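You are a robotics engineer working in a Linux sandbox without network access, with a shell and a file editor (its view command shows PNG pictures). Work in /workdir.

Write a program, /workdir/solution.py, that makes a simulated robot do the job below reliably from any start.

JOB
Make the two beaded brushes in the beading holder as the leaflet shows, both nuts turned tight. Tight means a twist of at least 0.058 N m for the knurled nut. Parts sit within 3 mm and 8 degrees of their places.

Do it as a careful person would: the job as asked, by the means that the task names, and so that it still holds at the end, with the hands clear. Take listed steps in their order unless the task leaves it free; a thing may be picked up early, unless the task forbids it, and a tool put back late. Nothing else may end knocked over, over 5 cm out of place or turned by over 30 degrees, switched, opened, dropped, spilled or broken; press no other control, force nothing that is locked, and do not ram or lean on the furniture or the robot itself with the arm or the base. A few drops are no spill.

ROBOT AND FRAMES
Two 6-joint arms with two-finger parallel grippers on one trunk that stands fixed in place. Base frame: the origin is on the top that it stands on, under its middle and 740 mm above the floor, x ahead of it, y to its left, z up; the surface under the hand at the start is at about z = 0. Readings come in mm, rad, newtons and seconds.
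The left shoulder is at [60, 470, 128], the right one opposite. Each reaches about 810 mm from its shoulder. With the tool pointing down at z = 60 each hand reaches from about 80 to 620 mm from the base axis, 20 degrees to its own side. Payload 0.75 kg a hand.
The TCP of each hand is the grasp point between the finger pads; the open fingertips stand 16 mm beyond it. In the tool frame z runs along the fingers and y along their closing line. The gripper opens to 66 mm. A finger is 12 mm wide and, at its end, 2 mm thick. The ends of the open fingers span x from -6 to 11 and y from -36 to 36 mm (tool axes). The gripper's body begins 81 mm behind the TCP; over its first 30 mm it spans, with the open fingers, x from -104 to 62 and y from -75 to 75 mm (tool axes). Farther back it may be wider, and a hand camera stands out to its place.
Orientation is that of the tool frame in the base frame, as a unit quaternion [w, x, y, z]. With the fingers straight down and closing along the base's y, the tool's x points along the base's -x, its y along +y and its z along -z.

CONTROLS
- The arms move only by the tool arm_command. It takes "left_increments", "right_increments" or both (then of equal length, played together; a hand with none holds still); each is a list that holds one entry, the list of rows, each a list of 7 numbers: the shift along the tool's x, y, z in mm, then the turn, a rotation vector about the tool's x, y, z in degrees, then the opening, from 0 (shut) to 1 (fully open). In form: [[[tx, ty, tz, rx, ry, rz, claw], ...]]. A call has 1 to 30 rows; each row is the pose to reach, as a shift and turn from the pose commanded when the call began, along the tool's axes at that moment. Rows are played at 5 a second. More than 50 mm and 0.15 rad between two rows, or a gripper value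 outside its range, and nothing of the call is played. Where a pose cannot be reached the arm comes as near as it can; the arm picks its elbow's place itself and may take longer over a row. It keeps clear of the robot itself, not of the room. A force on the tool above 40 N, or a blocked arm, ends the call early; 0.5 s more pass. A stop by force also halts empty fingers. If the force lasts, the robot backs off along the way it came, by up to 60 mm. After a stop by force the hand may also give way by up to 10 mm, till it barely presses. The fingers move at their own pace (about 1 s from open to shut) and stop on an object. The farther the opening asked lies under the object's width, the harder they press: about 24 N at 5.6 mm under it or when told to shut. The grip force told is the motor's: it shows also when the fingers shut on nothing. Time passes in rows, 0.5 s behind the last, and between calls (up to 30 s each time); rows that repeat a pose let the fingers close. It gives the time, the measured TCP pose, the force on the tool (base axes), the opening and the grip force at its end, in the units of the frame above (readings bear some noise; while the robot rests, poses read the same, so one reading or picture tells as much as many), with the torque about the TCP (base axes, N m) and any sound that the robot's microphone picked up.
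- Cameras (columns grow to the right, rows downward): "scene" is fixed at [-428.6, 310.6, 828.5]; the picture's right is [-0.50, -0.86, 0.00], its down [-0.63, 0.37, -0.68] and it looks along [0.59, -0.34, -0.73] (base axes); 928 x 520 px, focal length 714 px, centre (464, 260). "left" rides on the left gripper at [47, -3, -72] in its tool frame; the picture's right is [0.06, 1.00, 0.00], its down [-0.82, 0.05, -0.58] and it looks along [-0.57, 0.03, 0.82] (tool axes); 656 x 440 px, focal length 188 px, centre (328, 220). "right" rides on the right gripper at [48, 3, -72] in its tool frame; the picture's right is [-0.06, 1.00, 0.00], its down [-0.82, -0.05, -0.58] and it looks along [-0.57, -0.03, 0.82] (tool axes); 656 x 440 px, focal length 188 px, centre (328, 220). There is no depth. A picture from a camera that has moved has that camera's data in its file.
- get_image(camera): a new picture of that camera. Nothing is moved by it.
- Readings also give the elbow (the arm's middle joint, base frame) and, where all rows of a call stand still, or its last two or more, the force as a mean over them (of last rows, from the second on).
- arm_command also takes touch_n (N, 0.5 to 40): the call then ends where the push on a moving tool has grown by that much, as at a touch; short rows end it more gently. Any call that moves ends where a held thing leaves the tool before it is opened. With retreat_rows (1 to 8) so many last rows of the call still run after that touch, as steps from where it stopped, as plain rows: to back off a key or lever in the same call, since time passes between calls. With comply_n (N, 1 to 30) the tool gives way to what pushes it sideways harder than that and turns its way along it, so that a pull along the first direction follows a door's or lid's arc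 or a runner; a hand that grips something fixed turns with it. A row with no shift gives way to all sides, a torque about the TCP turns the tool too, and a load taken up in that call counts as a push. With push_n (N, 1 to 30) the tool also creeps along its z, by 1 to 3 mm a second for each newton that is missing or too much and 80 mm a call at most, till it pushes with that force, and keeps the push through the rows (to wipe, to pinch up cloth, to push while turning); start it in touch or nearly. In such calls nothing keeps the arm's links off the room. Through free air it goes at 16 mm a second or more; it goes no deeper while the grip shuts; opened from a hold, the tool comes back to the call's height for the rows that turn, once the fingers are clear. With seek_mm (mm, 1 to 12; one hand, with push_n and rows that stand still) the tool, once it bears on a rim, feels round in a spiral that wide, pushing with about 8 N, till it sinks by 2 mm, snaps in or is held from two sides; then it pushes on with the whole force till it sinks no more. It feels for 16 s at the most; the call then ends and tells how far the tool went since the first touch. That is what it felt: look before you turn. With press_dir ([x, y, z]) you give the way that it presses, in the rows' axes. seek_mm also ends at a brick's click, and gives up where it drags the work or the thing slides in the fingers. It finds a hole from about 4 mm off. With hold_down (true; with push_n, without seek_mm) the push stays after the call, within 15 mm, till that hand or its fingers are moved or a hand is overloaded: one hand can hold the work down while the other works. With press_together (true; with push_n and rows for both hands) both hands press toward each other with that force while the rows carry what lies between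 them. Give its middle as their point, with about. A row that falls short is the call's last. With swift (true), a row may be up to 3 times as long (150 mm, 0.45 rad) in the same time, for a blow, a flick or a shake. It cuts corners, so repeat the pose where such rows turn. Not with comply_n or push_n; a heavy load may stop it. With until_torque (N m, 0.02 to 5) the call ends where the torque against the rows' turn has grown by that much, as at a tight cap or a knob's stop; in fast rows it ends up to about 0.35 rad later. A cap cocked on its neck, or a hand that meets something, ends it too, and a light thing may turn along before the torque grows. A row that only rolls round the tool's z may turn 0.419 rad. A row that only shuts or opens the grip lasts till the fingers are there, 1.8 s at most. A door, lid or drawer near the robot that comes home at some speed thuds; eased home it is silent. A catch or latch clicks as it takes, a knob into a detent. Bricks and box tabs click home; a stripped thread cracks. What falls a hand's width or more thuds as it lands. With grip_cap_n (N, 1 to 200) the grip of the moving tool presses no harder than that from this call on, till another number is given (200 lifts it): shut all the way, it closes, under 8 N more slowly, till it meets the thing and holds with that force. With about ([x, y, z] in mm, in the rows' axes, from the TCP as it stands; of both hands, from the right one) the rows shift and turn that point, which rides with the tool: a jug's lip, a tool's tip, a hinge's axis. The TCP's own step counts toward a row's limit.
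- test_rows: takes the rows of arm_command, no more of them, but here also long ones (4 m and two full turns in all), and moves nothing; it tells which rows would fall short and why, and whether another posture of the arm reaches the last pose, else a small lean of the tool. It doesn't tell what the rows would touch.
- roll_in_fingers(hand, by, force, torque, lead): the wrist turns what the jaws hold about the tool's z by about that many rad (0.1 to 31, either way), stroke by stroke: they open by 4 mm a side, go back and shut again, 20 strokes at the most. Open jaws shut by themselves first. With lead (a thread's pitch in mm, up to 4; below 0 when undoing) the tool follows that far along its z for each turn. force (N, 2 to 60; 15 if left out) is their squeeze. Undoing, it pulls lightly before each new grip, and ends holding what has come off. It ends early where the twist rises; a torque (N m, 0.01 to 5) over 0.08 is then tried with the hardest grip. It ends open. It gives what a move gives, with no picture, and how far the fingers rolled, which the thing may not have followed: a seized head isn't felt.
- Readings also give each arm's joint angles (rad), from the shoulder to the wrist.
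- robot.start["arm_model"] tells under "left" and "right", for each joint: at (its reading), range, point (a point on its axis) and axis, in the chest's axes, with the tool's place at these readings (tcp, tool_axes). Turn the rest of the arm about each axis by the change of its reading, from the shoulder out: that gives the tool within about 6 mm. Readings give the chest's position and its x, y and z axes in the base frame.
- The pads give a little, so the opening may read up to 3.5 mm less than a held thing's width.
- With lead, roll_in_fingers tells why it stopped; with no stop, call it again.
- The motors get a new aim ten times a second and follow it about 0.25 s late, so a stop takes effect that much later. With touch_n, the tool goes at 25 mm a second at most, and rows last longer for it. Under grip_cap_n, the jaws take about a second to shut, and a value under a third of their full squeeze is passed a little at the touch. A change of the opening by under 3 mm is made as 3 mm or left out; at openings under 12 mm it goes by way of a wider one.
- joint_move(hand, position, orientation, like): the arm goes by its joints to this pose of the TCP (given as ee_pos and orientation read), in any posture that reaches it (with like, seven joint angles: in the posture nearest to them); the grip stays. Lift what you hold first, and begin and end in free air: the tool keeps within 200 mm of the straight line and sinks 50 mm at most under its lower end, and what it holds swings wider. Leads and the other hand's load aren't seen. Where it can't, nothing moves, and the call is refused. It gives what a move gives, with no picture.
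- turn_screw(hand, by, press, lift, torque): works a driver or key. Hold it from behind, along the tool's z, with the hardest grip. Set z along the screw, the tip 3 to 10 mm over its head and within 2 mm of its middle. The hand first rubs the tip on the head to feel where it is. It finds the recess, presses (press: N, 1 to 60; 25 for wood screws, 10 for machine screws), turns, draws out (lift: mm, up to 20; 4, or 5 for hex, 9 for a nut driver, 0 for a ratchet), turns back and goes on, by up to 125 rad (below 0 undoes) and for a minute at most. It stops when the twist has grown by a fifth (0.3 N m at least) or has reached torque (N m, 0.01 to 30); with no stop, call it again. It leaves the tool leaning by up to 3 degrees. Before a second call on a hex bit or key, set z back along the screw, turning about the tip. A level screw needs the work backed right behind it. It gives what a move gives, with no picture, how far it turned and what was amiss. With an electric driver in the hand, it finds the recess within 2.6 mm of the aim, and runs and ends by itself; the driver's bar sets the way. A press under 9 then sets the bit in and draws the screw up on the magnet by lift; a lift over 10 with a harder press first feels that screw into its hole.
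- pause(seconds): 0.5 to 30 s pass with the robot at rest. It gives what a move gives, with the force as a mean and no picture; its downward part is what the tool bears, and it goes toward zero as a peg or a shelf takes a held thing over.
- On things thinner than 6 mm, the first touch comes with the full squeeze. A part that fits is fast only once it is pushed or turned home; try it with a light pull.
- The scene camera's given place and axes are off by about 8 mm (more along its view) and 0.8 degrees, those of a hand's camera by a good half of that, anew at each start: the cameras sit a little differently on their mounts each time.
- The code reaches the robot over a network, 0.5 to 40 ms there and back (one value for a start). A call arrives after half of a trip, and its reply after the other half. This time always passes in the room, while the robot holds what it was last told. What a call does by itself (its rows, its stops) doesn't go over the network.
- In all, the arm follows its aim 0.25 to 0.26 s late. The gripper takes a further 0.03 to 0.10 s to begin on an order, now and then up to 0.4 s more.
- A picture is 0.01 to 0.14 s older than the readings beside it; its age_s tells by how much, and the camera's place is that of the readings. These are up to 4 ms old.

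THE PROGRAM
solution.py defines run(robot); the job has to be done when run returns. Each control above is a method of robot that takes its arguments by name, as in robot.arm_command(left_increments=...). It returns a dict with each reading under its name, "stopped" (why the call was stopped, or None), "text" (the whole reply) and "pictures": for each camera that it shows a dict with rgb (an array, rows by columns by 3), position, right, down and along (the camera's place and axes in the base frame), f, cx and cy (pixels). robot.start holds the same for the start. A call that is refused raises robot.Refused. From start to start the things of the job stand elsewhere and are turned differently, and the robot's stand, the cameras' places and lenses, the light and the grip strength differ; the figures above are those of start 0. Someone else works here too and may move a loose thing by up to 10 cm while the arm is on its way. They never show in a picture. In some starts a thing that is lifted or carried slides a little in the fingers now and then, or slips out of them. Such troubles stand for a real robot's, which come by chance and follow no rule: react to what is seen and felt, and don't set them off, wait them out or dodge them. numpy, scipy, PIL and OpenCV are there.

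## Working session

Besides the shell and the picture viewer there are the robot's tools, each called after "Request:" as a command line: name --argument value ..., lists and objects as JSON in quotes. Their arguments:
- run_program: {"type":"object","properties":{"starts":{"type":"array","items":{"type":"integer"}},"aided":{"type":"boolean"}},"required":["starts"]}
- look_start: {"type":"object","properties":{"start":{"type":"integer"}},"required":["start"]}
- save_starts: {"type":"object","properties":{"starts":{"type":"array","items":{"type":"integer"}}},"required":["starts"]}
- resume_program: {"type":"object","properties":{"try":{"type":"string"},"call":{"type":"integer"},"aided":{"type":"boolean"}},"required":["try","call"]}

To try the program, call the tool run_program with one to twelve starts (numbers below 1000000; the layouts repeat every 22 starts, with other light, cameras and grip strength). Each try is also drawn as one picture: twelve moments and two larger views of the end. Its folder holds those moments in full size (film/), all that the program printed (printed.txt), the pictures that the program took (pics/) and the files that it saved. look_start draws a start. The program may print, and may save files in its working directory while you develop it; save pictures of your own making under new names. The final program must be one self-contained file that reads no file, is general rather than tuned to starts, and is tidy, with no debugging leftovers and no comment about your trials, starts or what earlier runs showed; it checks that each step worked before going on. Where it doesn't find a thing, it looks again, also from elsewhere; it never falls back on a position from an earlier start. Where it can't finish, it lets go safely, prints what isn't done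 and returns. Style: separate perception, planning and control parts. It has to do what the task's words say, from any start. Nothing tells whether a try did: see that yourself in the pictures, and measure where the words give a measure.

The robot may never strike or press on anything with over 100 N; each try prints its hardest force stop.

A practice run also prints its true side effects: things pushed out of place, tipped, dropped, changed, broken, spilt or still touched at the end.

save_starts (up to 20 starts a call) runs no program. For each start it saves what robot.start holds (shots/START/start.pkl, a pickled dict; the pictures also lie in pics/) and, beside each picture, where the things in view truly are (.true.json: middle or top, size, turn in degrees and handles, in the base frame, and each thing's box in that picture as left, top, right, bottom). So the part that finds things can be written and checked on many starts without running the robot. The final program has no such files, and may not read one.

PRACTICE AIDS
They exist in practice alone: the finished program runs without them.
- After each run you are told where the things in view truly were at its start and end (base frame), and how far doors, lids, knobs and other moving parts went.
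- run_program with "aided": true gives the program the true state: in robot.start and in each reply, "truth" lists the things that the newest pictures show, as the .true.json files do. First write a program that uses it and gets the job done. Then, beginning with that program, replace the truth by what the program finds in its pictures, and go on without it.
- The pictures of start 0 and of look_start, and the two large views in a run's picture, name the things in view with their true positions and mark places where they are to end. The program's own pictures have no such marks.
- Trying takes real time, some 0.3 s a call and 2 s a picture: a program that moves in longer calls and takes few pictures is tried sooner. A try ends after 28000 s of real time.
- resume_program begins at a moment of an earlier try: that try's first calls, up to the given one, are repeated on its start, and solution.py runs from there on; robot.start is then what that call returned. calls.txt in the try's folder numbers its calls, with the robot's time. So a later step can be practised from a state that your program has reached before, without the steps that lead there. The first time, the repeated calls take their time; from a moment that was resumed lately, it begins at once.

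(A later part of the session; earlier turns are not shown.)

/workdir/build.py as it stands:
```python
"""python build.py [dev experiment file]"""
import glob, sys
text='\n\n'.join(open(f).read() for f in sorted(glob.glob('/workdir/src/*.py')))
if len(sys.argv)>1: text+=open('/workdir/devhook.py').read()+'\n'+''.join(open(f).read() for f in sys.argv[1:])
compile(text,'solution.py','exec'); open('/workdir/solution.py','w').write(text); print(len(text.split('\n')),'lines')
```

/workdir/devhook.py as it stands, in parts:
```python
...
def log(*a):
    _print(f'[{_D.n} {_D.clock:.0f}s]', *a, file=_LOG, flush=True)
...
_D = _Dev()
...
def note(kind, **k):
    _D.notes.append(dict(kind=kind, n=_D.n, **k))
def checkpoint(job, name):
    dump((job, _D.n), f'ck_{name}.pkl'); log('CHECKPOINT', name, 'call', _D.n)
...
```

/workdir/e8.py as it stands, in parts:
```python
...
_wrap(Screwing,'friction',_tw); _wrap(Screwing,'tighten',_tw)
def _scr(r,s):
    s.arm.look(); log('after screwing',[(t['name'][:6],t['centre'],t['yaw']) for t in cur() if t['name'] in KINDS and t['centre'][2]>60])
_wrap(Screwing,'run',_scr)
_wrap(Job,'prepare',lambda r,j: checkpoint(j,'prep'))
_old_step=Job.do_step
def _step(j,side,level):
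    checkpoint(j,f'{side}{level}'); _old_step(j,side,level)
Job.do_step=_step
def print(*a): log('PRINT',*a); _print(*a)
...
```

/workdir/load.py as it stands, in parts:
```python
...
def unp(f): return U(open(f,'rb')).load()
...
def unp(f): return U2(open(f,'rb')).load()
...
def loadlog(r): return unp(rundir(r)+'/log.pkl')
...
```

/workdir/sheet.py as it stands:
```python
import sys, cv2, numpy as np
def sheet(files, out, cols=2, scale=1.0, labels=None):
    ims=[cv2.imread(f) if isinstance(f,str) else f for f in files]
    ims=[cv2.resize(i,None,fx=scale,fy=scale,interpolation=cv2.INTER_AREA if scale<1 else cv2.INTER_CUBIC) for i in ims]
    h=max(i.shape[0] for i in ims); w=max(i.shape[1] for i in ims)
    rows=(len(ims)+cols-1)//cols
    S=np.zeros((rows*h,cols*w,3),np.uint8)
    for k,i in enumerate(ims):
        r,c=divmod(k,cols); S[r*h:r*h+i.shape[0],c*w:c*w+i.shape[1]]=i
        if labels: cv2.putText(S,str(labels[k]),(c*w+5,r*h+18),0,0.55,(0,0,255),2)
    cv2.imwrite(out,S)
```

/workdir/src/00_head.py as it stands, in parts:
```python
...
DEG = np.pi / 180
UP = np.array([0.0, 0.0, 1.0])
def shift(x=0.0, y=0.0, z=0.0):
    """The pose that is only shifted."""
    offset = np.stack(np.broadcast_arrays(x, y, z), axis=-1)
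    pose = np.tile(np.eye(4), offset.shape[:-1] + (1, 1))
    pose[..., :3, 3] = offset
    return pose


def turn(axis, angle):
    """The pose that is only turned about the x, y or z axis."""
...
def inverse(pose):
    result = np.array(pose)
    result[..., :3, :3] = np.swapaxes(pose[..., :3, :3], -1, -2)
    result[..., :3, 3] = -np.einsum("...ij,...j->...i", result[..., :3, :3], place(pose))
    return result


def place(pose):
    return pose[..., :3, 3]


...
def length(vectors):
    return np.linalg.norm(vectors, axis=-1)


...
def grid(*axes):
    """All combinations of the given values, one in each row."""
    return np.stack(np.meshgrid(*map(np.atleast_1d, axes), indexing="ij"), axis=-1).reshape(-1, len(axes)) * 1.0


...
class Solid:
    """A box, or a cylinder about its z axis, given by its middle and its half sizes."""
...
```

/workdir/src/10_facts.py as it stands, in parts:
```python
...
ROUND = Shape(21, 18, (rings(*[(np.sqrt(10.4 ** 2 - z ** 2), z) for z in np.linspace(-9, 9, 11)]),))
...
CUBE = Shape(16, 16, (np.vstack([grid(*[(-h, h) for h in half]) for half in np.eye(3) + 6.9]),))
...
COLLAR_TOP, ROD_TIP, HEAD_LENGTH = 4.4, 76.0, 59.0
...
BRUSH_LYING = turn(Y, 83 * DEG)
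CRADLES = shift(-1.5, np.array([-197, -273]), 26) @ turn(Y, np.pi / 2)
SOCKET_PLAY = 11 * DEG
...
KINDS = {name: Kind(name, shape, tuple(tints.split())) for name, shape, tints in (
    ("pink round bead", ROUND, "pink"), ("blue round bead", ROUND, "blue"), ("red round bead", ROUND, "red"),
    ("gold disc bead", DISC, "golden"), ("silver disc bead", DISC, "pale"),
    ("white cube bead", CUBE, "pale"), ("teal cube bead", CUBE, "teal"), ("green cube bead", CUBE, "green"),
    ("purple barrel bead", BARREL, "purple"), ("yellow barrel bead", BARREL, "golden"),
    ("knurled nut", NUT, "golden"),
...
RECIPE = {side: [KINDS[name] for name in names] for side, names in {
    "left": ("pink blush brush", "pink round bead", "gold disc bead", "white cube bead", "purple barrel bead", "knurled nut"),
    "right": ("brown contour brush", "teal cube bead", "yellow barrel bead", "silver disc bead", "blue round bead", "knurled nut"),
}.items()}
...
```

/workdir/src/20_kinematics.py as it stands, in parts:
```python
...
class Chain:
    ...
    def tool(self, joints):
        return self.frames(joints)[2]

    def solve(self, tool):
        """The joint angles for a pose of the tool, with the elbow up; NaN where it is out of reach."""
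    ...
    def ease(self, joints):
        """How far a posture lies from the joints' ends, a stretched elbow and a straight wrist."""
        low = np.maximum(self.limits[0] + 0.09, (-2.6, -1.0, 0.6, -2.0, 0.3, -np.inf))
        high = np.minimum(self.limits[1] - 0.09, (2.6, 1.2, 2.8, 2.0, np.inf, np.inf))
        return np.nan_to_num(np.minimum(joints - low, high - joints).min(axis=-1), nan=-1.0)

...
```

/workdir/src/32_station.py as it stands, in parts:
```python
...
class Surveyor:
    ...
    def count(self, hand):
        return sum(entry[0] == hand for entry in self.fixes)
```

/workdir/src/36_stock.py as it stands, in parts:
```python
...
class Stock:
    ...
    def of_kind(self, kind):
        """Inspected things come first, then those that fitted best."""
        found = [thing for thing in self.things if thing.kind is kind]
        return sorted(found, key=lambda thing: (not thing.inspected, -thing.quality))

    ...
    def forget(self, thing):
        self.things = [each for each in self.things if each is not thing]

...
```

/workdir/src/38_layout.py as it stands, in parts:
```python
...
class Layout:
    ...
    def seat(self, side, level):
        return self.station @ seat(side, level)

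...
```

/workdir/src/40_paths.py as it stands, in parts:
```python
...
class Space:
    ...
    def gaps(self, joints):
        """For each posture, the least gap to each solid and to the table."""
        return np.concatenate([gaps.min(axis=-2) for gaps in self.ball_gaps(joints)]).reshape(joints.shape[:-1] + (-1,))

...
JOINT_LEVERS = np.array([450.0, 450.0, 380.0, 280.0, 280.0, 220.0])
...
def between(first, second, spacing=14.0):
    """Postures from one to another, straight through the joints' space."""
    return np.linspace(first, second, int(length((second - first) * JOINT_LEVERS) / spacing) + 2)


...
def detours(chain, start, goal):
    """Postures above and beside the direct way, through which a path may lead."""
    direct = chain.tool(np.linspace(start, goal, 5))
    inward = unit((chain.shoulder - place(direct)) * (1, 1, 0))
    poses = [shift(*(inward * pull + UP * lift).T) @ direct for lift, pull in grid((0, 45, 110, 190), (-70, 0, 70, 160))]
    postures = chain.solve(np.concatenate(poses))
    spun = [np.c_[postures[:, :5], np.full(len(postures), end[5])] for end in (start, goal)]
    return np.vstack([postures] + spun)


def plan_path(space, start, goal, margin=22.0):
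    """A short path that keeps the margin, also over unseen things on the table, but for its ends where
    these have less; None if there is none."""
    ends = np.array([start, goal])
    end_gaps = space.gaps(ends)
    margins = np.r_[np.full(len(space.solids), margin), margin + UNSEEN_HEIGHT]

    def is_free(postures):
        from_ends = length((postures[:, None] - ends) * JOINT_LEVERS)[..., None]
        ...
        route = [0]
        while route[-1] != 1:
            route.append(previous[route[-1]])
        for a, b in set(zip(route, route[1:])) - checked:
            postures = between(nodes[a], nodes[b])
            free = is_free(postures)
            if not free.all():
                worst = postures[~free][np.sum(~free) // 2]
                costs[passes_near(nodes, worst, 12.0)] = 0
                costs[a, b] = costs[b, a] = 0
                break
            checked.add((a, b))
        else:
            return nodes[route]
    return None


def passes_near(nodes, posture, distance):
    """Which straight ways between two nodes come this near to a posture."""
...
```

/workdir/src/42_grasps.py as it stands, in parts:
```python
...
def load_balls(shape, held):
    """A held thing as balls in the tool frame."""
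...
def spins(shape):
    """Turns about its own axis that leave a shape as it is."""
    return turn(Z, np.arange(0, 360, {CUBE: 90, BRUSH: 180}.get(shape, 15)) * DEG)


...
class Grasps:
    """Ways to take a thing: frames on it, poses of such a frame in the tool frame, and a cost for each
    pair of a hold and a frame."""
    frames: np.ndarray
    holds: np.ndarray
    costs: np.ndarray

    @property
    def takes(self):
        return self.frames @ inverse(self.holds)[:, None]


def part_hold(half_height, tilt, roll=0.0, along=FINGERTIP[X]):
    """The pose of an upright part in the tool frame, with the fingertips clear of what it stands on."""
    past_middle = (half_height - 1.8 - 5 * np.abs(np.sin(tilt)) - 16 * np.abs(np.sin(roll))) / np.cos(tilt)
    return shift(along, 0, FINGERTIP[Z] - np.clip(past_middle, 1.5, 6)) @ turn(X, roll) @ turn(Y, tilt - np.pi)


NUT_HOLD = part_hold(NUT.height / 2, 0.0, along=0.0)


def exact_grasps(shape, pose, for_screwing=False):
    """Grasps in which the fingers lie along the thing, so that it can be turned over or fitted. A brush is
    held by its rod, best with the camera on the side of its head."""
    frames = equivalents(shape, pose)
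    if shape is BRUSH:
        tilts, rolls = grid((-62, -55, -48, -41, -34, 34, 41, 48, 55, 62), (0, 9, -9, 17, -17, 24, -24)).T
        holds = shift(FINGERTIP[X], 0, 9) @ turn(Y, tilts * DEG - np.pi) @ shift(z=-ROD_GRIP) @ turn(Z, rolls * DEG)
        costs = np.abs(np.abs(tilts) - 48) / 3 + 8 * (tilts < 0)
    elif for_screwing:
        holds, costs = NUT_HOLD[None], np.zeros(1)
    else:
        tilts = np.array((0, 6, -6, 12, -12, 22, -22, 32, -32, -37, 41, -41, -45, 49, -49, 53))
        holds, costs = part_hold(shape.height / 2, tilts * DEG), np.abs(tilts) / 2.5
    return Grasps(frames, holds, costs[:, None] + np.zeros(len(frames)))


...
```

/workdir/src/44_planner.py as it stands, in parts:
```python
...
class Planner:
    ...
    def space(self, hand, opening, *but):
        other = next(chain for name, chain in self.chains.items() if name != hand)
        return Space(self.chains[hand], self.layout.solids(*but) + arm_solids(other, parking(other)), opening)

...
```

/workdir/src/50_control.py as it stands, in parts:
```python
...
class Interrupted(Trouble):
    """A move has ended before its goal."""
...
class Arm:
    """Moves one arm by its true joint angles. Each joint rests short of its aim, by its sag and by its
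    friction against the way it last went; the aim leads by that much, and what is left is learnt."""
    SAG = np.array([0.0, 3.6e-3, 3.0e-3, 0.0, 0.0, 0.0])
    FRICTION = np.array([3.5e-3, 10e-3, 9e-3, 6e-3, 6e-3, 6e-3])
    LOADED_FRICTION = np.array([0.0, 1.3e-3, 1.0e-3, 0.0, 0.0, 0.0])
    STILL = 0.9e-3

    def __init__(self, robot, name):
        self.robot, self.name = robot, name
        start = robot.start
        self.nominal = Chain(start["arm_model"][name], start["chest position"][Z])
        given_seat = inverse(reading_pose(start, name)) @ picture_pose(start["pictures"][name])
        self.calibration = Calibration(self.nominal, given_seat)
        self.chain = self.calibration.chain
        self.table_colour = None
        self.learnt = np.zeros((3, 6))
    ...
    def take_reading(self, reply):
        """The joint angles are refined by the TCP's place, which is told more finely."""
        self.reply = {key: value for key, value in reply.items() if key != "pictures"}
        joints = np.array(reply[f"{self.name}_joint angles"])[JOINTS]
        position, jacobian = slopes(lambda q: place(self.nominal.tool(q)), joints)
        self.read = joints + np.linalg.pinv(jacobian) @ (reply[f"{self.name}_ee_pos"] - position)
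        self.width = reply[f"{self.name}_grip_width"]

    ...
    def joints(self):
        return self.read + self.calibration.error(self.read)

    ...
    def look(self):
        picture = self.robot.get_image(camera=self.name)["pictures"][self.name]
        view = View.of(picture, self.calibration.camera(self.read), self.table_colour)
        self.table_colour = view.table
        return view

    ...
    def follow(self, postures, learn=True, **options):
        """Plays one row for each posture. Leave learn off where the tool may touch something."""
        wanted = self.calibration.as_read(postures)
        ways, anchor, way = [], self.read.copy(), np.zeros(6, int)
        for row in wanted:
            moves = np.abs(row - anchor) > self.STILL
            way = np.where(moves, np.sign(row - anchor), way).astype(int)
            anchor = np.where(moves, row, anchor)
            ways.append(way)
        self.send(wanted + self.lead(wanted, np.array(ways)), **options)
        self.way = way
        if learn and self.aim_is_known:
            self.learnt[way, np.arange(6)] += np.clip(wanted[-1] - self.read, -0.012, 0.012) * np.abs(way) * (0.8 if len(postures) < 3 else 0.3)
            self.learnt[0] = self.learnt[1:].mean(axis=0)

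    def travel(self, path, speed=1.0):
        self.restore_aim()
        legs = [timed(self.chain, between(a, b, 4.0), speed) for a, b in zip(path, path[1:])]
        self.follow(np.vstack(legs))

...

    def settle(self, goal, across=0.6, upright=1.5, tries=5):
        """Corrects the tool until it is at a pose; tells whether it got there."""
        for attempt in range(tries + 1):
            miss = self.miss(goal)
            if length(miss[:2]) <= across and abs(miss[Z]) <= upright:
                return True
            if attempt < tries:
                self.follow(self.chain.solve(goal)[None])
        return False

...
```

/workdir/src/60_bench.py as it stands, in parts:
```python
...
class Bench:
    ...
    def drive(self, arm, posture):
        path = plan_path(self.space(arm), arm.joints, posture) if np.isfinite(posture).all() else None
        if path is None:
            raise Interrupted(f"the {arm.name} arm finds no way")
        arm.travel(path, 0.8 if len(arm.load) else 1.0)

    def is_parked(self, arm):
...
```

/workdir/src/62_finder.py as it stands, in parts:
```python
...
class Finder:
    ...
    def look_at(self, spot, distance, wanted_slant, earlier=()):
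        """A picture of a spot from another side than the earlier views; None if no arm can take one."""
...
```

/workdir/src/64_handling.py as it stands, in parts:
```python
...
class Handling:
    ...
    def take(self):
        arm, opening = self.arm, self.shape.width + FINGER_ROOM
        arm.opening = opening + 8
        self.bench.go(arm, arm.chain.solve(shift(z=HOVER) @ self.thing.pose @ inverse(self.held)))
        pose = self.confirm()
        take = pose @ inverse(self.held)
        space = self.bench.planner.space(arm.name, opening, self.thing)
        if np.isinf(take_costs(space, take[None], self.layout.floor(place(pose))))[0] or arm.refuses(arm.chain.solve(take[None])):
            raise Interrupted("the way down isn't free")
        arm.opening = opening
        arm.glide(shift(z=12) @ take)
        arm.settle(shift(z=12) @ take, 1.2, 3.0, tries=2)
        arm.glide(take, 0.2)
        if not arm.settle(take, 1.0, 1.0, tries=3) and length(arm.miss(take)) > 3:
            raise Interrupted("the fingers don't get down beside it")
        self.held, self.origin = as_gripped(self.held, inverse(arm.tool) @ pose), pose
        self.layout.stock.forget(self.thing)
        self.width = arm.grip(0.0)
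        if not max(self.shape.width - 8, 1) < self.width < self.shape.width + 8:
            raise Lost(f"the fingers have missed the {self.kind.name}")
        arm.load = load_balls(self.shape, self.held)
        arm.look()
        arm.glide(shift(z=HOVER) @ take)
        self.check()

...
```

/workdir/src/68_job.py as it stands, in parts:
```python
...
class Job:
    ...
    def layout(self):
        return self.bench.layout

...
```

```bash
cd /workdir && cat > t20.py <<'E'
from load import *
job,n=unp('runs/020_start3/ck_left1.pkl'); calls,notes=loadlog('020_start3')
b=job.bench; arm=b.arms['right']; arm.take_reading(calls[109][2]); arm.opening=0
h=[x for x in notes if x['kind']=='held' and x['n']==110][0]; held=h['guess']; arm.load=load_balls(ROUND,held)
b.layout.stock.forget(b.layout.stock.of_kind(KINDS['pink round bead'])[0])
put=b.layout.seat('left',1)@spins(ROUND)@inverse(held)
sp=b.space(arm)
P=arm.chain.solve(shift(z=ROD_TIP-COLLAR_TOP+20)@put)
for p in P[np.argsort(np.abs(P[:,5]-arm.joints[5]))[:3]]:
    print(p,arm.joints)
    g=sp.gaps(between(arm.joints,p)); idx=np.nonzero(g.min(0)<25)[0]
    print([ (sp.solids+[Solid('table',0,0)])[i].name for i in idx]); print(g[:,idx].round(0))
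    print(plan_path(sp,arm.joints,p))
E
python t20.py
```

```text
[1.29 0.44 1.1  0.1  1.63 1.29] [1.13 0.57 1.28 0.1  1.3  1.36]
['holder', 'left']
[[33. 24.]
 [30. 21.]
 [26. 22.]
 [23. 27.]
 [26. 31.]
 [32. 28.]
 [42. 23.]
 [52. 18.]
 [63. 11.]
 [74.  6.]
 [85. 10.]
 [96. 20.]]
None
[1.29 0.42 1.14 0.1  1.58 1.55] [1.13 0.57 1.28 0.1  1.3  1.36]
['holder', 'left']
[[33. 24.]
 [30. 22.]
 [25. 23.]
 [22. 28.]
 [25. 28.]
 [33. 25.]
 [42. 21.]
 [52. 17.]
 [63. 11.]
 [74.  6.]
 [85. 10.]
 [96. 20.]]
[[1.13 0.57 1.28 0.1  1.3  1.36]
 [1.29 0.43 0.96 0.1  1.74 1.55]
 [1.29 0.42 1.14 0.1  1.58 1.55]]
[1.3  0.47 1.05 0.09 1.67 1.04] [1.13 0.57 1.28 0.1  1.3  1.36]
['holder', 'left']
[[33. 24.]
 [31. 21.]
 [28. 21.]
 [24. 24.]
 [23. 29.]
 [27. 32.]
 [33. 30.]
 [41. 26.]
 [49. 20.]
 [59. 14.]
 [68.  8.]
 [77.  6.]
 [87. 11.]
 [96. 20.]]
None
```

```bash
cd /workdir && cp -r src old/src_ctx4 && python - <<'E'
import re
def sub(f,a,b,n=1):
    s=open(f).read(); assert s.count(a)>=1,(f,a); open(f,'w').write(s.replace(a,b,n))
sub('src/10_facts.py','CRADLES = shift(-1.5, np.array([-197, -273]), 26) @ turn(Y, np.pi / 2)','CRADLES = shift(-1.5, np.array([-197, -273]), 26) @ turn(Y, np.pi / 2) @ turn(Z, 4 * DEG)')
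sub('src/42_grasps.py','(0, 9, -9, 17, -17, 24, -24)).T','(0, 4, -4, 10, -10, 17, -17, 24, -24)).T')
sub('src/40_paths.py','''    poses = [shift(*(inward * pull + UP * lift).T) @ direct for lift, pull in grid((0, 45, 110, 190), (-70, 0, 70, 160))]
''','''    offsets = np.vstack([grid((0, 45, 110, 190), (-70, 0, 70, 160), 0), grid((20, 75), (-35, 0, 35), (-50, 0, 50))])
    poses = [shift(*(UP * lift + inward * pull + np.cross(UP, inward) * aside).T) @ direct for lift, pull, aside in offsets]
''')
sub('src/40_paths.py','''def plan_path(space, start, goal, margin=22.0):''','''def plan_path(space, start, goal, margin):''')
sub('src/60_bench.py','''        path = plan_path(self.space(arm), arm.joints, posture) if np.isfinite(posture).all() else None
        if path is None:
            raise Interrupted(f"the {arm.name} arm finds no way")
        arm.travel(path, 0.8 if len(arm.load) else 1.0)
''','''        for margin, speed in ((22.0, 1.0), (13.0, 0.6)) if np.isfinite(posture).all() else ():
            path = plan_path(self.space(arm), arm.joints, posture, margin)
            if path is not None:
                arm.travel(path, speed * (0.8 if len(arm.load) else 1.0))
                return
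        raise Interrupted(f"the {arm.name} arm finds no way")
''')
sub('src/50_control.py','''    def settle(self, goal, across=0.6, upright=1.5, tries=5):
        """Corrects the tool until it is at a pose; tells whether it got there."""
        for attempt in range(tries + 1):
            miss = self.miss(goal)
''','''    @property
    def bears(self):
        """Whether something under the tool pushes harder than the joints' friction could feign."""
        return self.reply[f"{self.name}_wrist_force"][Z] > self.FRICTION_FORCE

    def ease_off(self):
        """Takes the push off a tool that bears on something."""
        self.follow(self.chain.solve(shift(z=0.8) @ self.tool)[None], learn=False)

    def settle(self, goal, across=0.6, upright=1.5, tries=5):
        """Corrects the tool until it is at a pose or bears on something; tells whether it got there."""
        for attempt in range(tries + 1):
            miss = self.miss(goal)
            if self.bears and miss[Z] < -0.3:
                self.ease_off()
                return False
''')
sub('src/50_control.py','''    STILL = 0.9e-3
''','''    STILL = 0.9e-3
    FRICTION_FORCE = 9.0
''')
sub('src/50_control.py','''        if learn and self.aim_is_known:''','''        if learn and self.aim_is_known and not self.bears:''')
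sub('src/64_handling.py','''and length(arm.miss(take)) > 3:''','''and length(arm.miss(take)) > 4:''')
sub('e8.py','''def _scr(r,s):
    s.arm.look(); log(''','''def _scr(r,s):
    s.arm.look()
    job=_D.job; side=job.to_do[0][0]; lv=[k.shape for k in RECIPE[side]].index(CUBE); vs=[]
    for sl in (35,50,60):
        v=job.finder.look_at(place(job.layout.seat(side,lv)),115,sl*DEG,vs[-1:])
        if v: vs.append(v); note('cubeview',side=side,station=job.layout.station)
    log(''')
sub('e8.py','''    checkpoint(j,f'{side}{level}'); _old''','''    _D.job=j; checkpoint(j,f'{side}{level}'); _old''')
E
python t20.py 2>&1 | tail -3; sed -i 's/plan_path(sp,arm.joints,p)/plan_path(sp,arm.joints,p,22.)/' t20.py; python t20.py | grep -v "^ *\[\[*[0-9 .]*\]*$" | tail; grep -n "plan_path" src/*.py; python build.py e8.py
```

```text
    print(plan_path(sp,arm.joints,p))
          ~~~~~~~~~^^^^^^^^^^^^^^^^^
TypeError: plan_path() missing 1 required positional argument: 'margin'
[1.29 0.44 1.1  0.1  1.63 1.29] [1.13 0.57 1.28 0.1  1.3  1.36]
['holder', 'left']
None
[1.29 0.42 1.14 0.1  1.58 1.55] [1.13 0.57 1.28 0.1  1.3  1.36]
['holder', 'left']
[1.3  0.47 1.05 0.09 1.67 1.04] [1.13 0.57 1.28 0.1  1.3  1.36]
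['holder', 'left']
src/40_paths.py:123:def plan_path(space, start, goal, margin):
src/60_bench.py:30:            path = plan_path(self.space(arm), arm.joints, posture, margin)
2682 lines
```

```bash
cd /workdir && cat >> t20.py <<'E'
p=P[np.argsort(np.abs(P[:,5]-arm.joints[5]))[0]]
N=detours(arm.chain,arm.joints,p); e=arm.chain.ease(N); print(len(N),(e>0).sum())
for lift in (0,10,20,30,45,75):
    q=arm.chain.solve(shift(z=lift)@arm.chain.tool(p)); print(lift,q,arm.chain.ease(q),sp.gaps(q).min())
print(arm.chain.ranges if hasattr(arm.chain,'ranges') else vars(arm.chain).keys())
E
python t20.py | tail -14; cat src/20_kinematics.py | sed -n 1,75p
```

```text
 [77.  6.]
 [87. 11.]
 [96. 20.]]
[[1.13 0.57 1.28 0.1  1.3  1.36]
 [1.21 0.37 1.16 0.09 1.64 1.36]
 [1.3  0.47 1.05 0.09 1.67 1.04]]
510 405
0 [1.29 0.44 1.1  0.1  1.63 1.29] 0.48278962125264036 20.00000762939453
10 [1.29 0.45 1.06 0.1  1.66 1.29] 0.44844766325730867 30.00000762939453
20 [1.29 0.45 1.02 0.1  1.7  1.3 ] 0.41305311189848415 40.00000762939453
30 [1.29 0.45 0.98 0.1  1.73 1.3 ] 0.3764291970246314 40.05322265625
45 [1.29 0.47 0.91 0.1  1.79 1.31] 0.30972537205336803 39.43933868408203
75 [1.29 0.51 0.74 0.1  1.92 1.32] 0.13509604338980907 37.27607727050781
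dict_keys(['base', 'upper', 'fore', 'hand', 'mirror', 'crank', 'limits'])
# ======================================================================================================
# KINEMATICS
# ======================================================================================================

JOINTS = [0, 1, 3, 4, 5, 6]
TOOL_ALONG_ARM = turn(Y, np.pi / 2)


class Chain:
    """An arm with a waist, a shoulder, an elbow and a wrist whose three axes meet."""

    def __init__(self, model, chest_height):
        points = np.array(model["point"])
        self.base = shift(*points[1] + chest_height * UP)
        upper = points[3] - points[1]
        self.upper = length(upper)
        self.fore = length(points[5] - points[3])
        self.hand = length(model["tcp"] - points[5])
        self.mirror = np.sign(model["axis"][0][Z])
        outward = np.cross(model["axis"][1], UP)
        self.crank = np.arctan2(upper @ outward, upper[Z]) - model["at"][1]
        self.limits = np.array(model["range"])[JOINTS].T

    @property
    def shoulder(self):
        return place(self.base)

    def frames(self, joints):
        """The elbow's place, the wrist's place and the tool's pose."""
        waist, shoulder, elbow, roll, bend, spin = np.moveaxis(joints, -1, 0)
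        plane = self.base @ turn(Z, self.mirror * waist)
        at_elbow = plane @ turn(Y, shoulder + self.crank) @ shift(z=self.upper)
        at_wrist = at_elbow @ turn(Y, elbow - self.crank - np.pi / 2) @ shift(self.fore)
        hand = at_wrist @ turn(X, self.mirror * roll) @ turn(Y, bend) @ turn(X, self.mirror * spin)
        return place(at_elbow), place(at_wrist), hand @ shift(self.hand) @ TOOL_ALONG_ARM

    def tool(self, joints):
        return self.frames(joints)[2]

    def solve(self, tool):
        """The joint angles for a pose of the tool, with the elbow up; NaN where it is out of reach."""
        tool = inverse(self.base) @ tool
        wrist = place(tool) - self.hand * axis_of(tool, Z)
        span, rise = length(wrist), np.arctan2(wrist[..., Z], length(wrist[..., :2]))
        with np.errstate(invalid="ignore"):
            at_shoulder = np.arccos((self.upper ** 2 + span ** 2 - self.fore ** 2) / (2 * self.upper * span))
            at_wrist = np.arccos((self.fore ** 2 + span ** 2 - self.upper ** 2) / (2 * self.fore * span))
        shoulder, dip = np.pi / 2 - rise - at_shoulder - self.crank, at_wrist - rise
        hand = turn(Y, -dip) @ turn(Z, -heading(wrist)) @ tool @ TOOL_ALONG_ARM.T
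        return np.stack([
            self.mirror * heading(wrist), shoulder, dip - shoulder + np.pi / 2,
            self.mirror * np.arctan2(hand[..., 1, 0], -hand[..., 2, 0]),
            np.arccos(np.clip(hand[..., 0, 0], -1, 1)),
            self.mirror * np.arctan2(hand[..., 0, 1], hand[..., 0, 2])], axis=-1)

    def ease(self, joints):
        """How far a posture lies from the joints' ends, a stretched elbow and a straight wrist."""
        low = np.maximum(self.limits[0] + 0.09, (-2.6, -1.0, 0.6, -2.0, 0.3, -np.inf))
        high = np.minimum(self.limits[1] - 0.09, (2.6, 1.2, 2.8, 2.0, np.inf, np.inf))
        return np.nan_to_num(np.minimum(joints - low, high - joints).min(axis=-1), nan=-1.0)

    def weight(self, joints):
        """The torque (N m) that the arm's own weight puts on each joint."""
        step = 1e-4
        elbow, wrist, tool = self.frames(joints[..., None, :] + np.vstack([np.zeros(6), step * np.eye(6)]))
        hand = place(tool @ shift(5, 0, -110))
        energy = 9.81e-3 * (0.72 * elbow[..., Z] + 0.65 * wrist[..., Z] + 0.6 * hand[..., Z])
        return (energy[..., :1] - energy[..., 1:]) / step


class Calibration:
    """What lies between an arm's readings and the truth: each joint's zero and its flex under the arm's
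    weight, the seat of the hand's camera, and the stand of the arm's foot."""
    ZEROS, FLEX, SEAT, STAND = slice(0, 6), slice(6, 12), slice(12, 18), slice(18, 24)
    SPREAD = np.r_[[2 * DEG] * 6, 1e-6, 5e-4, 1e-3, 4e-3, 4e-3, 1e-6,
```

```bash
cd /workdir && python - <<'E'
def sub(f,a,b,n=1):
    s=open(f).read(); assert s.count(a)>=1,(f,a); open(f,'w').write(s.replace(a,b,n))
sub('src/40_paths.py','''passes_near(nodes, worst, 12.0)]''','''passes_near(nodes, worst, min(12.0, 0.25 * length((worst - ends) * JOINT_LEVERS).min()))]''')
E
time python t20.py | grep -v "^ *\[\[*[0-9 ]*\. [0-9 .]*\]*$" | head -30
```

```text
[1.29 0.44 1.1  0.1  1.63 1.29] [1.13 0.57 1.28 0.1  1.3  1.36]
['holder', 'left']
[[1.13 0.57 1.28 0.1  1.3  1.36]
 [1.15 0.49 1.05 0.09 1.63 1.29]
 [1.29 0.44 1.1  0.1  1.63 1.29]]
[1.29 0.42 1.14 0.1  1.58 1.55] [1.13 0.57 1.28 0.1  1.3  1.36]
['holder', 'left']
[[1.13 0.57 1.28 0.1  1.3  1.36]
 [1.21 0.34 1.2  0.1  1.6  1.47]
 [1.29 0.42 1.14 0.1  1.58 1.55]]
[1.3  0.47 1.05 0.09 1.67 1.04] [1.13 0.57 1.28 0.1  1.3  1.36]
['holder', 'left']
[[1.13 0.57 1.28 0.1  1.3  1.36]
 [1.21 0.37 1.16 0.09 1.64 1.21]
 [1.3  0.47 1.05 0.09 1.67 1.04]]
510 405
0 [1.29 0.44 1.1  0.1  1.63 1.29] 0.48278962125264036 20.00000762939453
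10 [1.29 0.45 1.06 0.1  1.66 1.29] 0.44844766325730867 30.00000762939453
20 [1.29 0.45 1.02 0.1  1.7  1.3 ] 0.41305311189848415 40.00000762939453
30 [1.29 0.45 0.98 0.1  1.73 1.3 ] 0.3764291970246314 40.05322265625
45 [1.29 0.47 0.91 0.1  1.79 1.31] 0.30972537205336803 39.43933868408203
75 [1.29 0.51 0.74 0.1  1.92 1.32] 0.13509604338980907 37.27607727050781
dict_keys(['base', 'upper', 'fore', 'hand', 'mirror', 'crank', 'limits'])
real	0m0.554s
user	0m0.966s
sys	0m0.053s
```

```bash
cd /workdir && python build.py e8.py
```

```text
2682 lines
```

Request:
run_program --starts '[0,1,2,5,7,9,10,11]' --aided true

```text
start 0: the program ran to its end; ended at 592 s after 423 calls; force stops 0; side effects: none; picture: runs/021_start0/film.png
truly, at the start (base frame, mm): pink blush brush middle [172.0, -247.0, 26.0], turned -90.0 degrees; pink round bead middle [213.0, -39.0, 9.0], turned -92.0 degrees; gold disc bead middle [253.0, 192.0, 5.0], turned 103.0 degrees; white cube bead middle [64.0, -141.0, 8.0], turned 88.0 degrees; purple barrel bead middle [367.0, 172.0, 10.0], turned -59.0 degrees; brown contour brush middle [172.0, -323.0, 26.0], turned -90.0 degrees; teal cube bead middle [298.0, 176.0, 8.0], turned 51.0 degrees; silver disc bead middle [-12.0, 121.0, 5.0], turned 42.0 degrees; blue round bead middle [288.0, 313.0, 9.0], turned -13.0 degrees; knurled nut middle [318.0, -396.0, 9.0], turned 157.0 degrees; knurled nut middle [233.0, -132.0, 9.0], turned 160.0 degrees; leaflet middle [402.0, -133.0, 133.0], turned -77.0 degrees; green cube bead middle [194.0, 171.0, 16.0], turned -90.0 degrees; red round bead middle [136.0, 225.0, 17.0], turned -90.0 degrees
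truly, at the end (base frame, mm): pink blush brush middle [165.0, -9.0, 76.0], turned 94.0 degrees; pink round bead middle [165.0, -9.0, 81.0], turned -78.0 degrees; gold disc bead middle [165.0, -8.0, 95.0], turned 78.0 degrees; white cube bead middle [165.0, -8.0, 108.0], turned 96.0 degrees; purple barrel bead middle [165.0, -8.0, 126.0], turned -81.0 degrees; brown contour brush middle [165.0, -92.0, 76.0], turned -89.0 degrees; teal cube bead middle [165.0, -92.0, 80.0], turned 91.0 degrees; yellow barrel bead middle [165.0, -92.0, 98.0], turned 62.0 degrees; silver disc bead middle [165.0, -92.0, 113.0], turned 50.0 degrees; blue round bead middle [165.0, -92.0, 127.0], turned -76.0 degrees; knurled nut middle [296.0, -168.0, 9.0], turned -175.0 degrees; knurled nut middle [255.0, -87.0, 9.0], turned 159.0 degrees; green cube bead middle [194.0, 171.0, 16.0], turned -90.0 degrees; leaflet middle [402.0, -133.0, 133.0], turned -77.0 degrees; red round bead middle [136.0, 225.0, 17.0], turned -90.0 degrees
Trouble with the knurled nut: the knurled nut isn't where it was
Giving up: the fingers don't find the nut.
Not done: knurled nut (left), knurled nut (right)
calls 423 clock 592 real 525

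start 1: the program ran to its end; ended at 768 s after 516 calls; force stops 0; side effects: none; picture: runs/021_start1/film.png
truly, at the start (base frame, mm): pink blush brush middle [172.0, -147.0, 26.0], turned -90.0 degrees; pink round bead middle [175.0, 233.0, 17.0], turned -97.0 degrees; gold disc bead middle [265.0, 196.0, 5.0], turned -107.0 degrees; white cube bead middle [269.0, -4.0, 8.0], turned -121.0 degrees; purple barrel bead middle [70.0, 77.0, 10.0], turned -168.0 degrees; brown contour brush middle [172.0, -223.0, 26.0], turned -90.0 degrees; teal cube bead middle [219.0, 532.0, 8.0], turned 111.0 degrees; yellow barrel bead middle [391.0, 358.0, 10.0], turned 19.0 degrees; silver disc bead middle [256.0, 333.0, 5.0], turned -38.0 degrees; blue round bead middle [174.0, 310.0, 17.0], turned -180.0 degrees; knurled nut middle [233.0, -315.0, 9.0], turned 74.0 degrees; notebook middle [625.0, -520.0, 7.0], turned -95.0 degrees; green cube bead middle [194.0, 271.0, 16.0], turned -90.0 degrees; red round bead middle [136.0, 325.0, 17.0], turned -90.0 degrees; leaflet middle [459.0, 71.0, 133.0], turned -83.0 degrees
truly, at the end (base frame, mm): pink blush brush middle [166.0, 93.0, 76.0], turned 92.0 degrees; pink round bead middle [166.0, 93.0, 81.0], turned -125.0 degrees; gold disc bead middle [165.0, 93.0, 95.0], turned -146.0 degrees; white cube bead middle [166.0, 92.0, 108.0], turned -108.0 degrees; purple barrel bead middle [165.0, 93.0, 126.0], turned -172.0 degrees; brown contour brush middle [165.0, 8.0, 76.0], turned 90.0 degrees; teal cube bead middle [165.0, 8.0, 80.0], turned -2.0 degrees; silver disc bead middle [165.0, 8.0, 113.0], turned -85.0 degrees; blue round bead middle [165.0, 8.0, 127.0], turned 151.0 degrees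; knurled nut middle [165.0, 8.0, 144.0], turned -85.0 degrees; knurled nut middle [166.0, 93.0, 144.0], turned -161.0 degrees; red round bead middle [136.0, 325.0, 17.0], turned -90.0 degrees; green cube bead middle [194.0, 271.0, 16.0], turned -90.0 degrees; notebook middle [625.0, -520.0, 7.0], turned -95.0 degrees; leaflet middle [459.0, 71.0, 133.0], turned -83.0 degrees
Both brushes are made.
calls 516 clock 768 real 775

start 2: the program ran to its end; ended at 749 s after 503 calls; force stops 0; side effects: none; picture: runs/021_start2/film.png
truly, at the start (base frame, mm): pink blush brush middle [172.0, -147.0, 26.0], turned -90.0 degrees; pink round bead middle [207.0, 358.0, 17.0], turned -30.0 degrees; gold disc bead middle [258.0, 140.0, 5.0], turned 162.0 degrees; white cube bead middle [241.0, 90.0, 8.0], turned 65.0 degrees; purple barrel bead middle [335.0, 468.0, 10.0], turned 84.0 degrees; brown contour brush middle [172.0, -223.0, 26.0], turned -90.0 degrees; teal cube bead middle [271.0, 318.0, 8.0], turned 7.0 degrees; yellow barrel bead middle [-30.0, 279.0, 10.0], turned -23.0 degrees; silver disc bead middle [74.0, 148.0, 5.0], turned 92.0 degrees; blue round bead middle [94.0, 47.0, 9.0], turned 72.0 degrees; knurled nut middle [24.0, -269.0, 9.0], turned -133.0 degrees; knurled nut middle [32.0, -160.0, 9.0], turned 70.0 degrees; leaflet middle [468.0, 42.0, 133.0], turned -103.0 degrees; green cube bead middle [194.0, 271.0, 16.0], turned -90.0 degrees; red round bead middle [136.0, 325.0, 17.0], turned -90.0 degrees
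truly, at the end (base frame, mm): pink blush brush middle [165.0, 92.0, 76.0], turned 92.0 degrees; pink round bead middle [165.0, 92.0, 81.0], turned -57.0 degrees; gold disc bead middle [165.0, 92.0, 95.0], turned 146.0 degrees; white cube bead middle [165.0, 92.0, 108.0], turned 91.0 degrees; purple barrel bead middle [165.0, 92.0, 126.0], turned 12.0 degrees; brown contour brush middle [166.0, 8.0, 76.0], turned 92.0 degrees; teal cube bead middle [166.0, 7.0, 80.0], turned 9.0 degrees; silver disc bead middle [165.0, 7.0, 113.0], turned 110.0 degrees; blue round bead middle [165.0, 7.0, 127.0], turned 80.0 degrees; knurled nut middle [166.0, 8.0, 144.0], turned 30.0 degrees; knurled nut middle [165.0, 92.0, 144.0], turned -43.0 degrees; red round bead middle [136.0, 325.0, 17.0], turned -90.0 degrees; green cube bead middle [194.0, 271.0, 16.0], turned -90.0 degrees; notebook middle [625.0, -520.0, 7.0], turned -95.0 degrees
Both brushes are made.
calls 503 clock 749 real 763

start 5: the program ran to its end; ended at 201 s after 151 calls; force stops 0; side effects: none; picture: runs/021_start5/film.png
truly, at the start (base frame, mm): pink blush brush middle [172.0, -247.0, 26.0], turned -90.0 degrees; pink round bead middle [-8.0, 266.0, 9.0], turned 164.0 degrees; gold disc bead middle [162.0, 100.0, 13.0], turned 118.0 degrees; white cube bead middle [240.0, 147.0, 8.0], turned 103.0 degrees; purple barrel bead middle [225.0, 386.0, 10.0], turned -53.0 degrees; brown contour brush middle [172.0, -323.0, 26.0], turned -90.0 degrees; teal cube bead middle [6.0, 195.0, 8.0], turned 165.0 degrees; yellow barrel bead middle [232.0, -137.0, 10.0], turned -133.0 degrees; silver disc bead middle [37.0, 326.0, 5.0], turned -135.0 degrees; blue round bead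 middle [287.0, 125.0, 9.0], turned 100.0 degrees; knurled nut middle [267.0, -64.0, 9.0], turned -83.0 degrees; knurled nut middle [50.0, -111.0, 9.0], turned 56.0 degrees; leaflet middle [422.0, -174.0, 133.0], turned -96.0 degrees; green cube bead middle [194.0, 171.0, 16.0], turned -90.0 degrees; red round bead middle [136.0, 225.0, 17.0], turned -90.0 degrees
truly, at the end (base frame, mm): pink blush brush middle [165.0, -9.0, 76.0], turned 83.0 degrees; pink round bead middle [-8.0, 266.0, 9.0], turned 164.0 degrees; gold disc bead middle [162.0, 100.0, 13.0], turned 118.0 degrees; white cube bead middle [240.0, 147.0, 8.0], turned 103.0 degrees; purple barrel bead middle [225.0, 386.0, 10.0], turned -53.0 degrees; brown contour brush middle [172.0, -323.0, 26.0], turned -90.0 degrees; teal cube bead middle [6.0, 195.0, 8.0], turned 165.0 degrees; yellow barrel bead middle [232.0, -137.0, 10.0], turned -133.0 degrees; silver disc bead middle [37.0, 326.0, 5.0], turned -135.0 degrees; blue round bead middle [287.0, 125.0, 9.0], turned 100.0 degrees; knurled nut middle [267.0, -64.0, 9.0], turned -83.0 degrees; knurled nut middle [50.0, -111.0, 9.0], turned 56.0 degrees; leaflet middle [422.0, -174.0, 133.0], turned -96.0 degrees; red round bead middle [136.0, 225.0, 17.0], turned -90.0 degrees; green cube bead middle [194.0, 171.0, 16.0], turned -90.0 degrees
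Trouble with the brown contour brush: the brown contour brush isn't where it was
Trouble with the brown contour brush: the brown contour brush isn't where it was
Trouble with the brown contour brush: the brown contour brush isn't where it was
Trouble with the brown contour brush: the brown contour brush isn't where it was
Trouble with the brown contour brush: the brown contour brush isn't where it was
Trouble with the brown contour brush: the brown contour brush isn't where it was
Trouble with the brown contour brush: the brown contour brush isn't where it was
Trouble with the brown contour brush: the brown contour brush isn't where it was
Trouble with the brown contour brush: the brown contour brush isn't where it was
Trouble with the brown contour brush: the brown contour brush isn't where it was
Giving up: the brown contour brush can't be brought to its place.
Not done: brown contour brush (right), pink round bead (left), teal cube bead (right), gold disc bead (left), yellow barrel bead (right), white cube bead (left), silver disc bead (right), purple barrel bead (left), blue round bead (right), knurled nut (left), knurled nut (right)
calls 151 clock 201 real 169

start 7: the program ran to its end; ended at 738 s after 496 calls; force stops 0; side effects: none; picture: runs/021_start7/film.png
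truly, at the start (base frame, mm): pink blush brush middle [172.0, -247.0, 26.0], turned -90.0 degrees; pink round bead middle [242.0, 39.0, 9.0], turned -38.0 degrees; gold disc bead middle [252.0, 205.0, 5.0], turned -177.0 degrees; white cube bead middle [327.0, 204.0, 8.0], turned 122.0 degrees; purple barrel bead middle [302.0, 357.0, 10.0], turned 157.0 degrees; brown contour brush middle [172.0, -323.0, 26.0], turned -90.0 degrees; teal cube bead middle [331.0, 154.0, 8.0], turned -145.0 degrees; yellow barrel bead middle [260.0, -38.0, 10.0], turned -44.0 degrees; silver disc bead middle [103.0, 94.0, 10.0], turned 73.0 degrees; blue round bead middle [246.0, 97.0, 9.0], turned 121.0 degrees; knurled nut middle [65.0, -222.0, 9.0], turned -176.0 degrees; knurled nut middle [72.0, -146.0, 9.0], turned 148.0 degrees; leaflet middle [450.0, -111.0, 133.0], turned -70.0 degrees; green cube bead middle [194.0, 171.0, 16.0], turned -90.0 degrees; red round bead middle [136.0, 225.0, 17.0], turned -90.0 degrees
truly, at the end (base frame, mm): pink blush brush middle [165.0, -7.0, 76.0], turned 92.0 degrees; pink round bead middle [165.0, -7.0, 81.0], turned -37.0 degrees; gold disc bead middle [166.0, -8.0, 95.0], turned 156.0 degrees; white cube bead middle [166.0, -8.0, 108.0], turned 95.0 degrees; purple barrel bead middle [166.0, -8.0, 126.0], turned 97.0 degrees; brown contour brush middle [165.0, -92.0, 76.0], turned -91.0 degrees; teal cube bead middle [165.0, -92.0, 80.0], turned 175.0 degrees; silver disc bead middle [165.0, -92.0, 113.0], turned 62.0 degrees; blue round bead middle [165.0, -92.0, 127.0], turned 91.0 degrees; knurled nut middle [165.0, -7.0, 144.0], turned -80.0 degrees; knurled nut middle [165.0, -92.0, 144.0], turned -167.0 degrees; red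 round bead middle [136.0, 225.0, 17.0], turned -90.0 degrees; green cube bead middle [194.0, 171.0, 16.0], turned -90.0 degrees; leaflet middle [450.0, -111.0, 133.0], turned -70.0 degrees; notebook middle [625.0, -620.0, 7.0], turned -95.0 degrees
Both brushes are made.
calls 496 clock 738 real 721

start 9: the program ran to its end; ended at 688 s after 457 calls; force stops 0; side effects: none; picture: runs/021_start9/film.png
truly, at the start (base frame, mm): pink blush brush middle [172.0, -247.0, 26.0], turned -90.0 degrees; pink round bead middle [255.0, -55.0, 9.0], turned -168.0 degrees; gold disc bead middle [321.0, 228.0, 5.0], turned -117.0 degrees; white cube bead middle [305.0, 169.0, 8.0], turned 85.0 degrees; purple barrel bead middle [353.0, 109.0, 10.0], turned -103.0 degrees; brown contour brush middle [172.0, -323.0, 26.0], turned -90.0 degrees; teal cube bead middle [232.0, 16.0, 8.0], turned 73.0 degrees; silver disc bead middle [243.0, -101.0, 5.0], turned 172.0 degrees; blue round bead middle [354.0, 299.0, 9.0], turned 28.0 degrees; knurled nut middle [2.0, -201.0, 9.0], turned 137.0 degrees; knurled nut middle [183.0, -439.0, 9.0], turned -62.0 degrees; leaflet middle [436.0, -133.0, 133.0], turned -87.0 degrees; green cube bead middle [194.0, 171.0, 16.0], turned -90.0 degrees; red round bead middle [136.0, 225.0, 17.0], turned -90.0 degrees
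truly, at the end (base frame, mm): pink blush brush middle [165.0, -9.0, 76.0], turned 91.0 degrees; gold disc bead middle [164.0, -9.0, 95.0], turned -145.0 degrees; white cube bead middle [164.0, -9.0, 108.0], turned 98.0 degrees; purple barrel bead middle [164.0, -9.0, 126.0], turned -139.0 degrees; brown contour brush middle [164.0, -93.0, 76.0], turned 91.0 degrees; teal cube bead middle [164.0, -92.0, 80.0], turned 90.0 degrees; silver disc bead middle [164.0, -92.0, 113.0], turned 176.0 degrees; blue round bead middle [164.0, -92.0, 127.0], turned -39.0 degrees; knurled nut middle [164.0, -93.0, 144.0], turned -143.0 degrees; knurled nut middle [165.0, -9.0, 144.0], turned 88.0 degrees; red round bead middle [136.0, 225.0, 17.0], turned -90.0 degrees; green cube bead middle [194.0, 171.0, 16.0], turned -90.0 degrees; leaflet middle [436.0, -133.0, 133.0], turned -87.0 degrees; notebook middle [625.0, -620.0, 7.0], turned -95.0 degrees
Both brushes are made.
calls 457 clock 688 real 699

start 10: the program ran to its end; ended at 849 s after 556 calls; force stops 0; side effects: none; picture: runs/021_start10/film.png
truly, at the start (base frame, mm): pink blush brush middle [172.0, -247.0, 26.0], turned -90.0 degrees; pink round bead middle [325.0, 356.0, 9.0], turned 38.0 degrees; gold disc bead middle [280.0, 286.0, 5.0], turned -176.0 degrees; white cube bead middle [293.0, -66.0, 8.0], turned -74.0 degrees; purple barrel bead middle [-28.0, 135.0, 10.0], turned 82.0 degrees; brown contour brush middle [172.0, -323.0, 26.0], turned -90.0 degrees; teal cube bead middle [281.0, 170.0, 8.0], turned 168.0 degrees; yellow barrel bead middle [202.0, -182.0, 10.0], turned -80.0 degrees; silver disc bead middle [79.0, -5.0, 5.0], turned -153.0 degrees; blue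 round bead middle [209.0, 425.0, 9.0], turned -111.0 degrees; knurled nut middle [282.0, -184.0, 9.0], turned 154.0 degrees; leaflet middle [439.0, -135.0, 133.0], turned -90.0 degrees; green cube bead middle [194.0, 171.0, 16.0], turned -90.0 degrees; red round bead middle [136.0, 225.0, 17.0], turned -90.0 degrees; magnifying glass middle [665.0, 500.0, 9.0], turned -70.0 degrees
truly, at the end (base frame, mm): pink blush brush middle [65.0, -8.0, 13.0], turned 170.0 degrees; pink round bead middle [64.0, -14.0, 13.0], turned -13.0 degrees; gold disc bead middle [61.0, -27.0, 12.0], turned 168.0 degrees; white cube bead middle [59.0, -40.0, 12.0], turned -9.0 degrees; purple barrel bead middle [54.0, -58.0, 11.0], turned 169.0 degrees; brown contour brush middle [165.0, -92.0, 76.0], turned -89.0 degrees; teal cube bead middle [165.0, -93.0, 80.0], turned -178.0 degrees; yellow barrel bead middle [165.0, -93.0, 98.0], turned -65.0 degrees; silver disc bead middle [165.0, -93.0, 113.0], turned -173.0 degrees; blue round bead middle [165.0, -92.0, 127.0], turned -71.0 degrees; knurled nut middle [165.0, -92.0, 144.0], turned -65.0 degrees; knurled nut middle [51.0, -76.0, 10.0], turned -7.0 degrees; red round bead middle [136.0, 225.0, 17.0], turned -90.0 degrees; green cube bead middle [194.0, 171.0, 16.0], turned -90.0 degrees; leaflet middle [439.0, -135.0, 133.0], turned -90.0 degrees; notebook middle [625.0, -620.0, 7.0], turned -95.0 degrees
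Both brushes are made.
calls 556 clock 849 real 874

start 11: the program ran to its end; ended at 874 s after 591 calls; force stops 0; side effects: none; picture: runs/021_start11/film.png
truly, at the start (base frame, mm): pink blush brush middle [172.0, -247.0, 26.0], turned -90.0 degrees; pink round bead middle [57.0, 276.0, 9.0], turned -106.0 degrees; gold disc bead middle [80.0, 92.0, 5.0], turned -140.0 degrees; white cube bead middle [378.0, 207.0, 8.0], turned 65.0 degrees; purple barrel bead middle [312.0, -70.0, 10.0], turned 27.0 degrees; brown contour brush middle [172.0, -323.0, 26.0], turned -90.0 degrees; teal cube bead middle [335.0, 62.0, 8.0], turned 2.0 degrees; yellow barrel bead middle [289.0, 41.0, 10.0], turned 178.0 degrees; silver disc bead middle [397.0, 311.0, 5.0], turned 102.0 degrees; blue round bead middle [99.0, 2.0, 9.0], turned 97.0 degrees; knurled nut middle [37.0, -70.0, 9.0], turned -6.0 degrees; knurled nut middle [-38.0, -348.0, 9.0], turned 2.0 degrees; leaflet middle [462.0, -50.0, 133.0], turned -92.0 degrees; green cube bead middle [194.0, 171.0, 16.0], turned -90.0 degrees; red round bead middle [136.0, 225.0, 17.0], turned -90.0 degrees
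truly, at the end (base frame, mm): pink blush brush middle [165.0, -7.0, 76.0], turned 91.0 degrees; gold disc bead middle [166.0, -7.0, 95.0], turned -127.0 degrees; white cube bead middle [166.0, -7.0, 108.0], turned 2.0 degrees; purple barrel bead middle [165.0, -7.0, 126.0], turned 46.0 degrees; brown contour brush middle [165.0, -92.0, 76.0], turned -89.0 degrees; teal cube bead middle [165.0, -92.0, 80.0], turned 1.0 degrees; silver disc bead middle [164.0, -92.0, 113.0], turned 39.0 degrees; blue round bead middle [165.0, -92.0, 127.0], turned 91.0 degrees; knurled nut middle [165.0, -7.0, 144.0], turned 151.0 degrees; knurled nut middle [165.0, -92.0, 144.0], turned 21.0 degrees; red round bead middle [136.0, 225.0, 17.0], turned -90.0 degrees; green cube bead middle [194.0, 171.0, 16.0], turned -90.0 degrees; notebook middle [625.0, -620.0, 7.0], turned -95.0 degrees
Trouble with the knurled nut: the way down isn't free
Trouble with the knurled nut: the way down isn't free
Trouble with the knurled nut: the way down isn't free
Trouble with the knurled nut: the way down isn't free
Both brushes are made.
calls 591 clock 874 real 922
```

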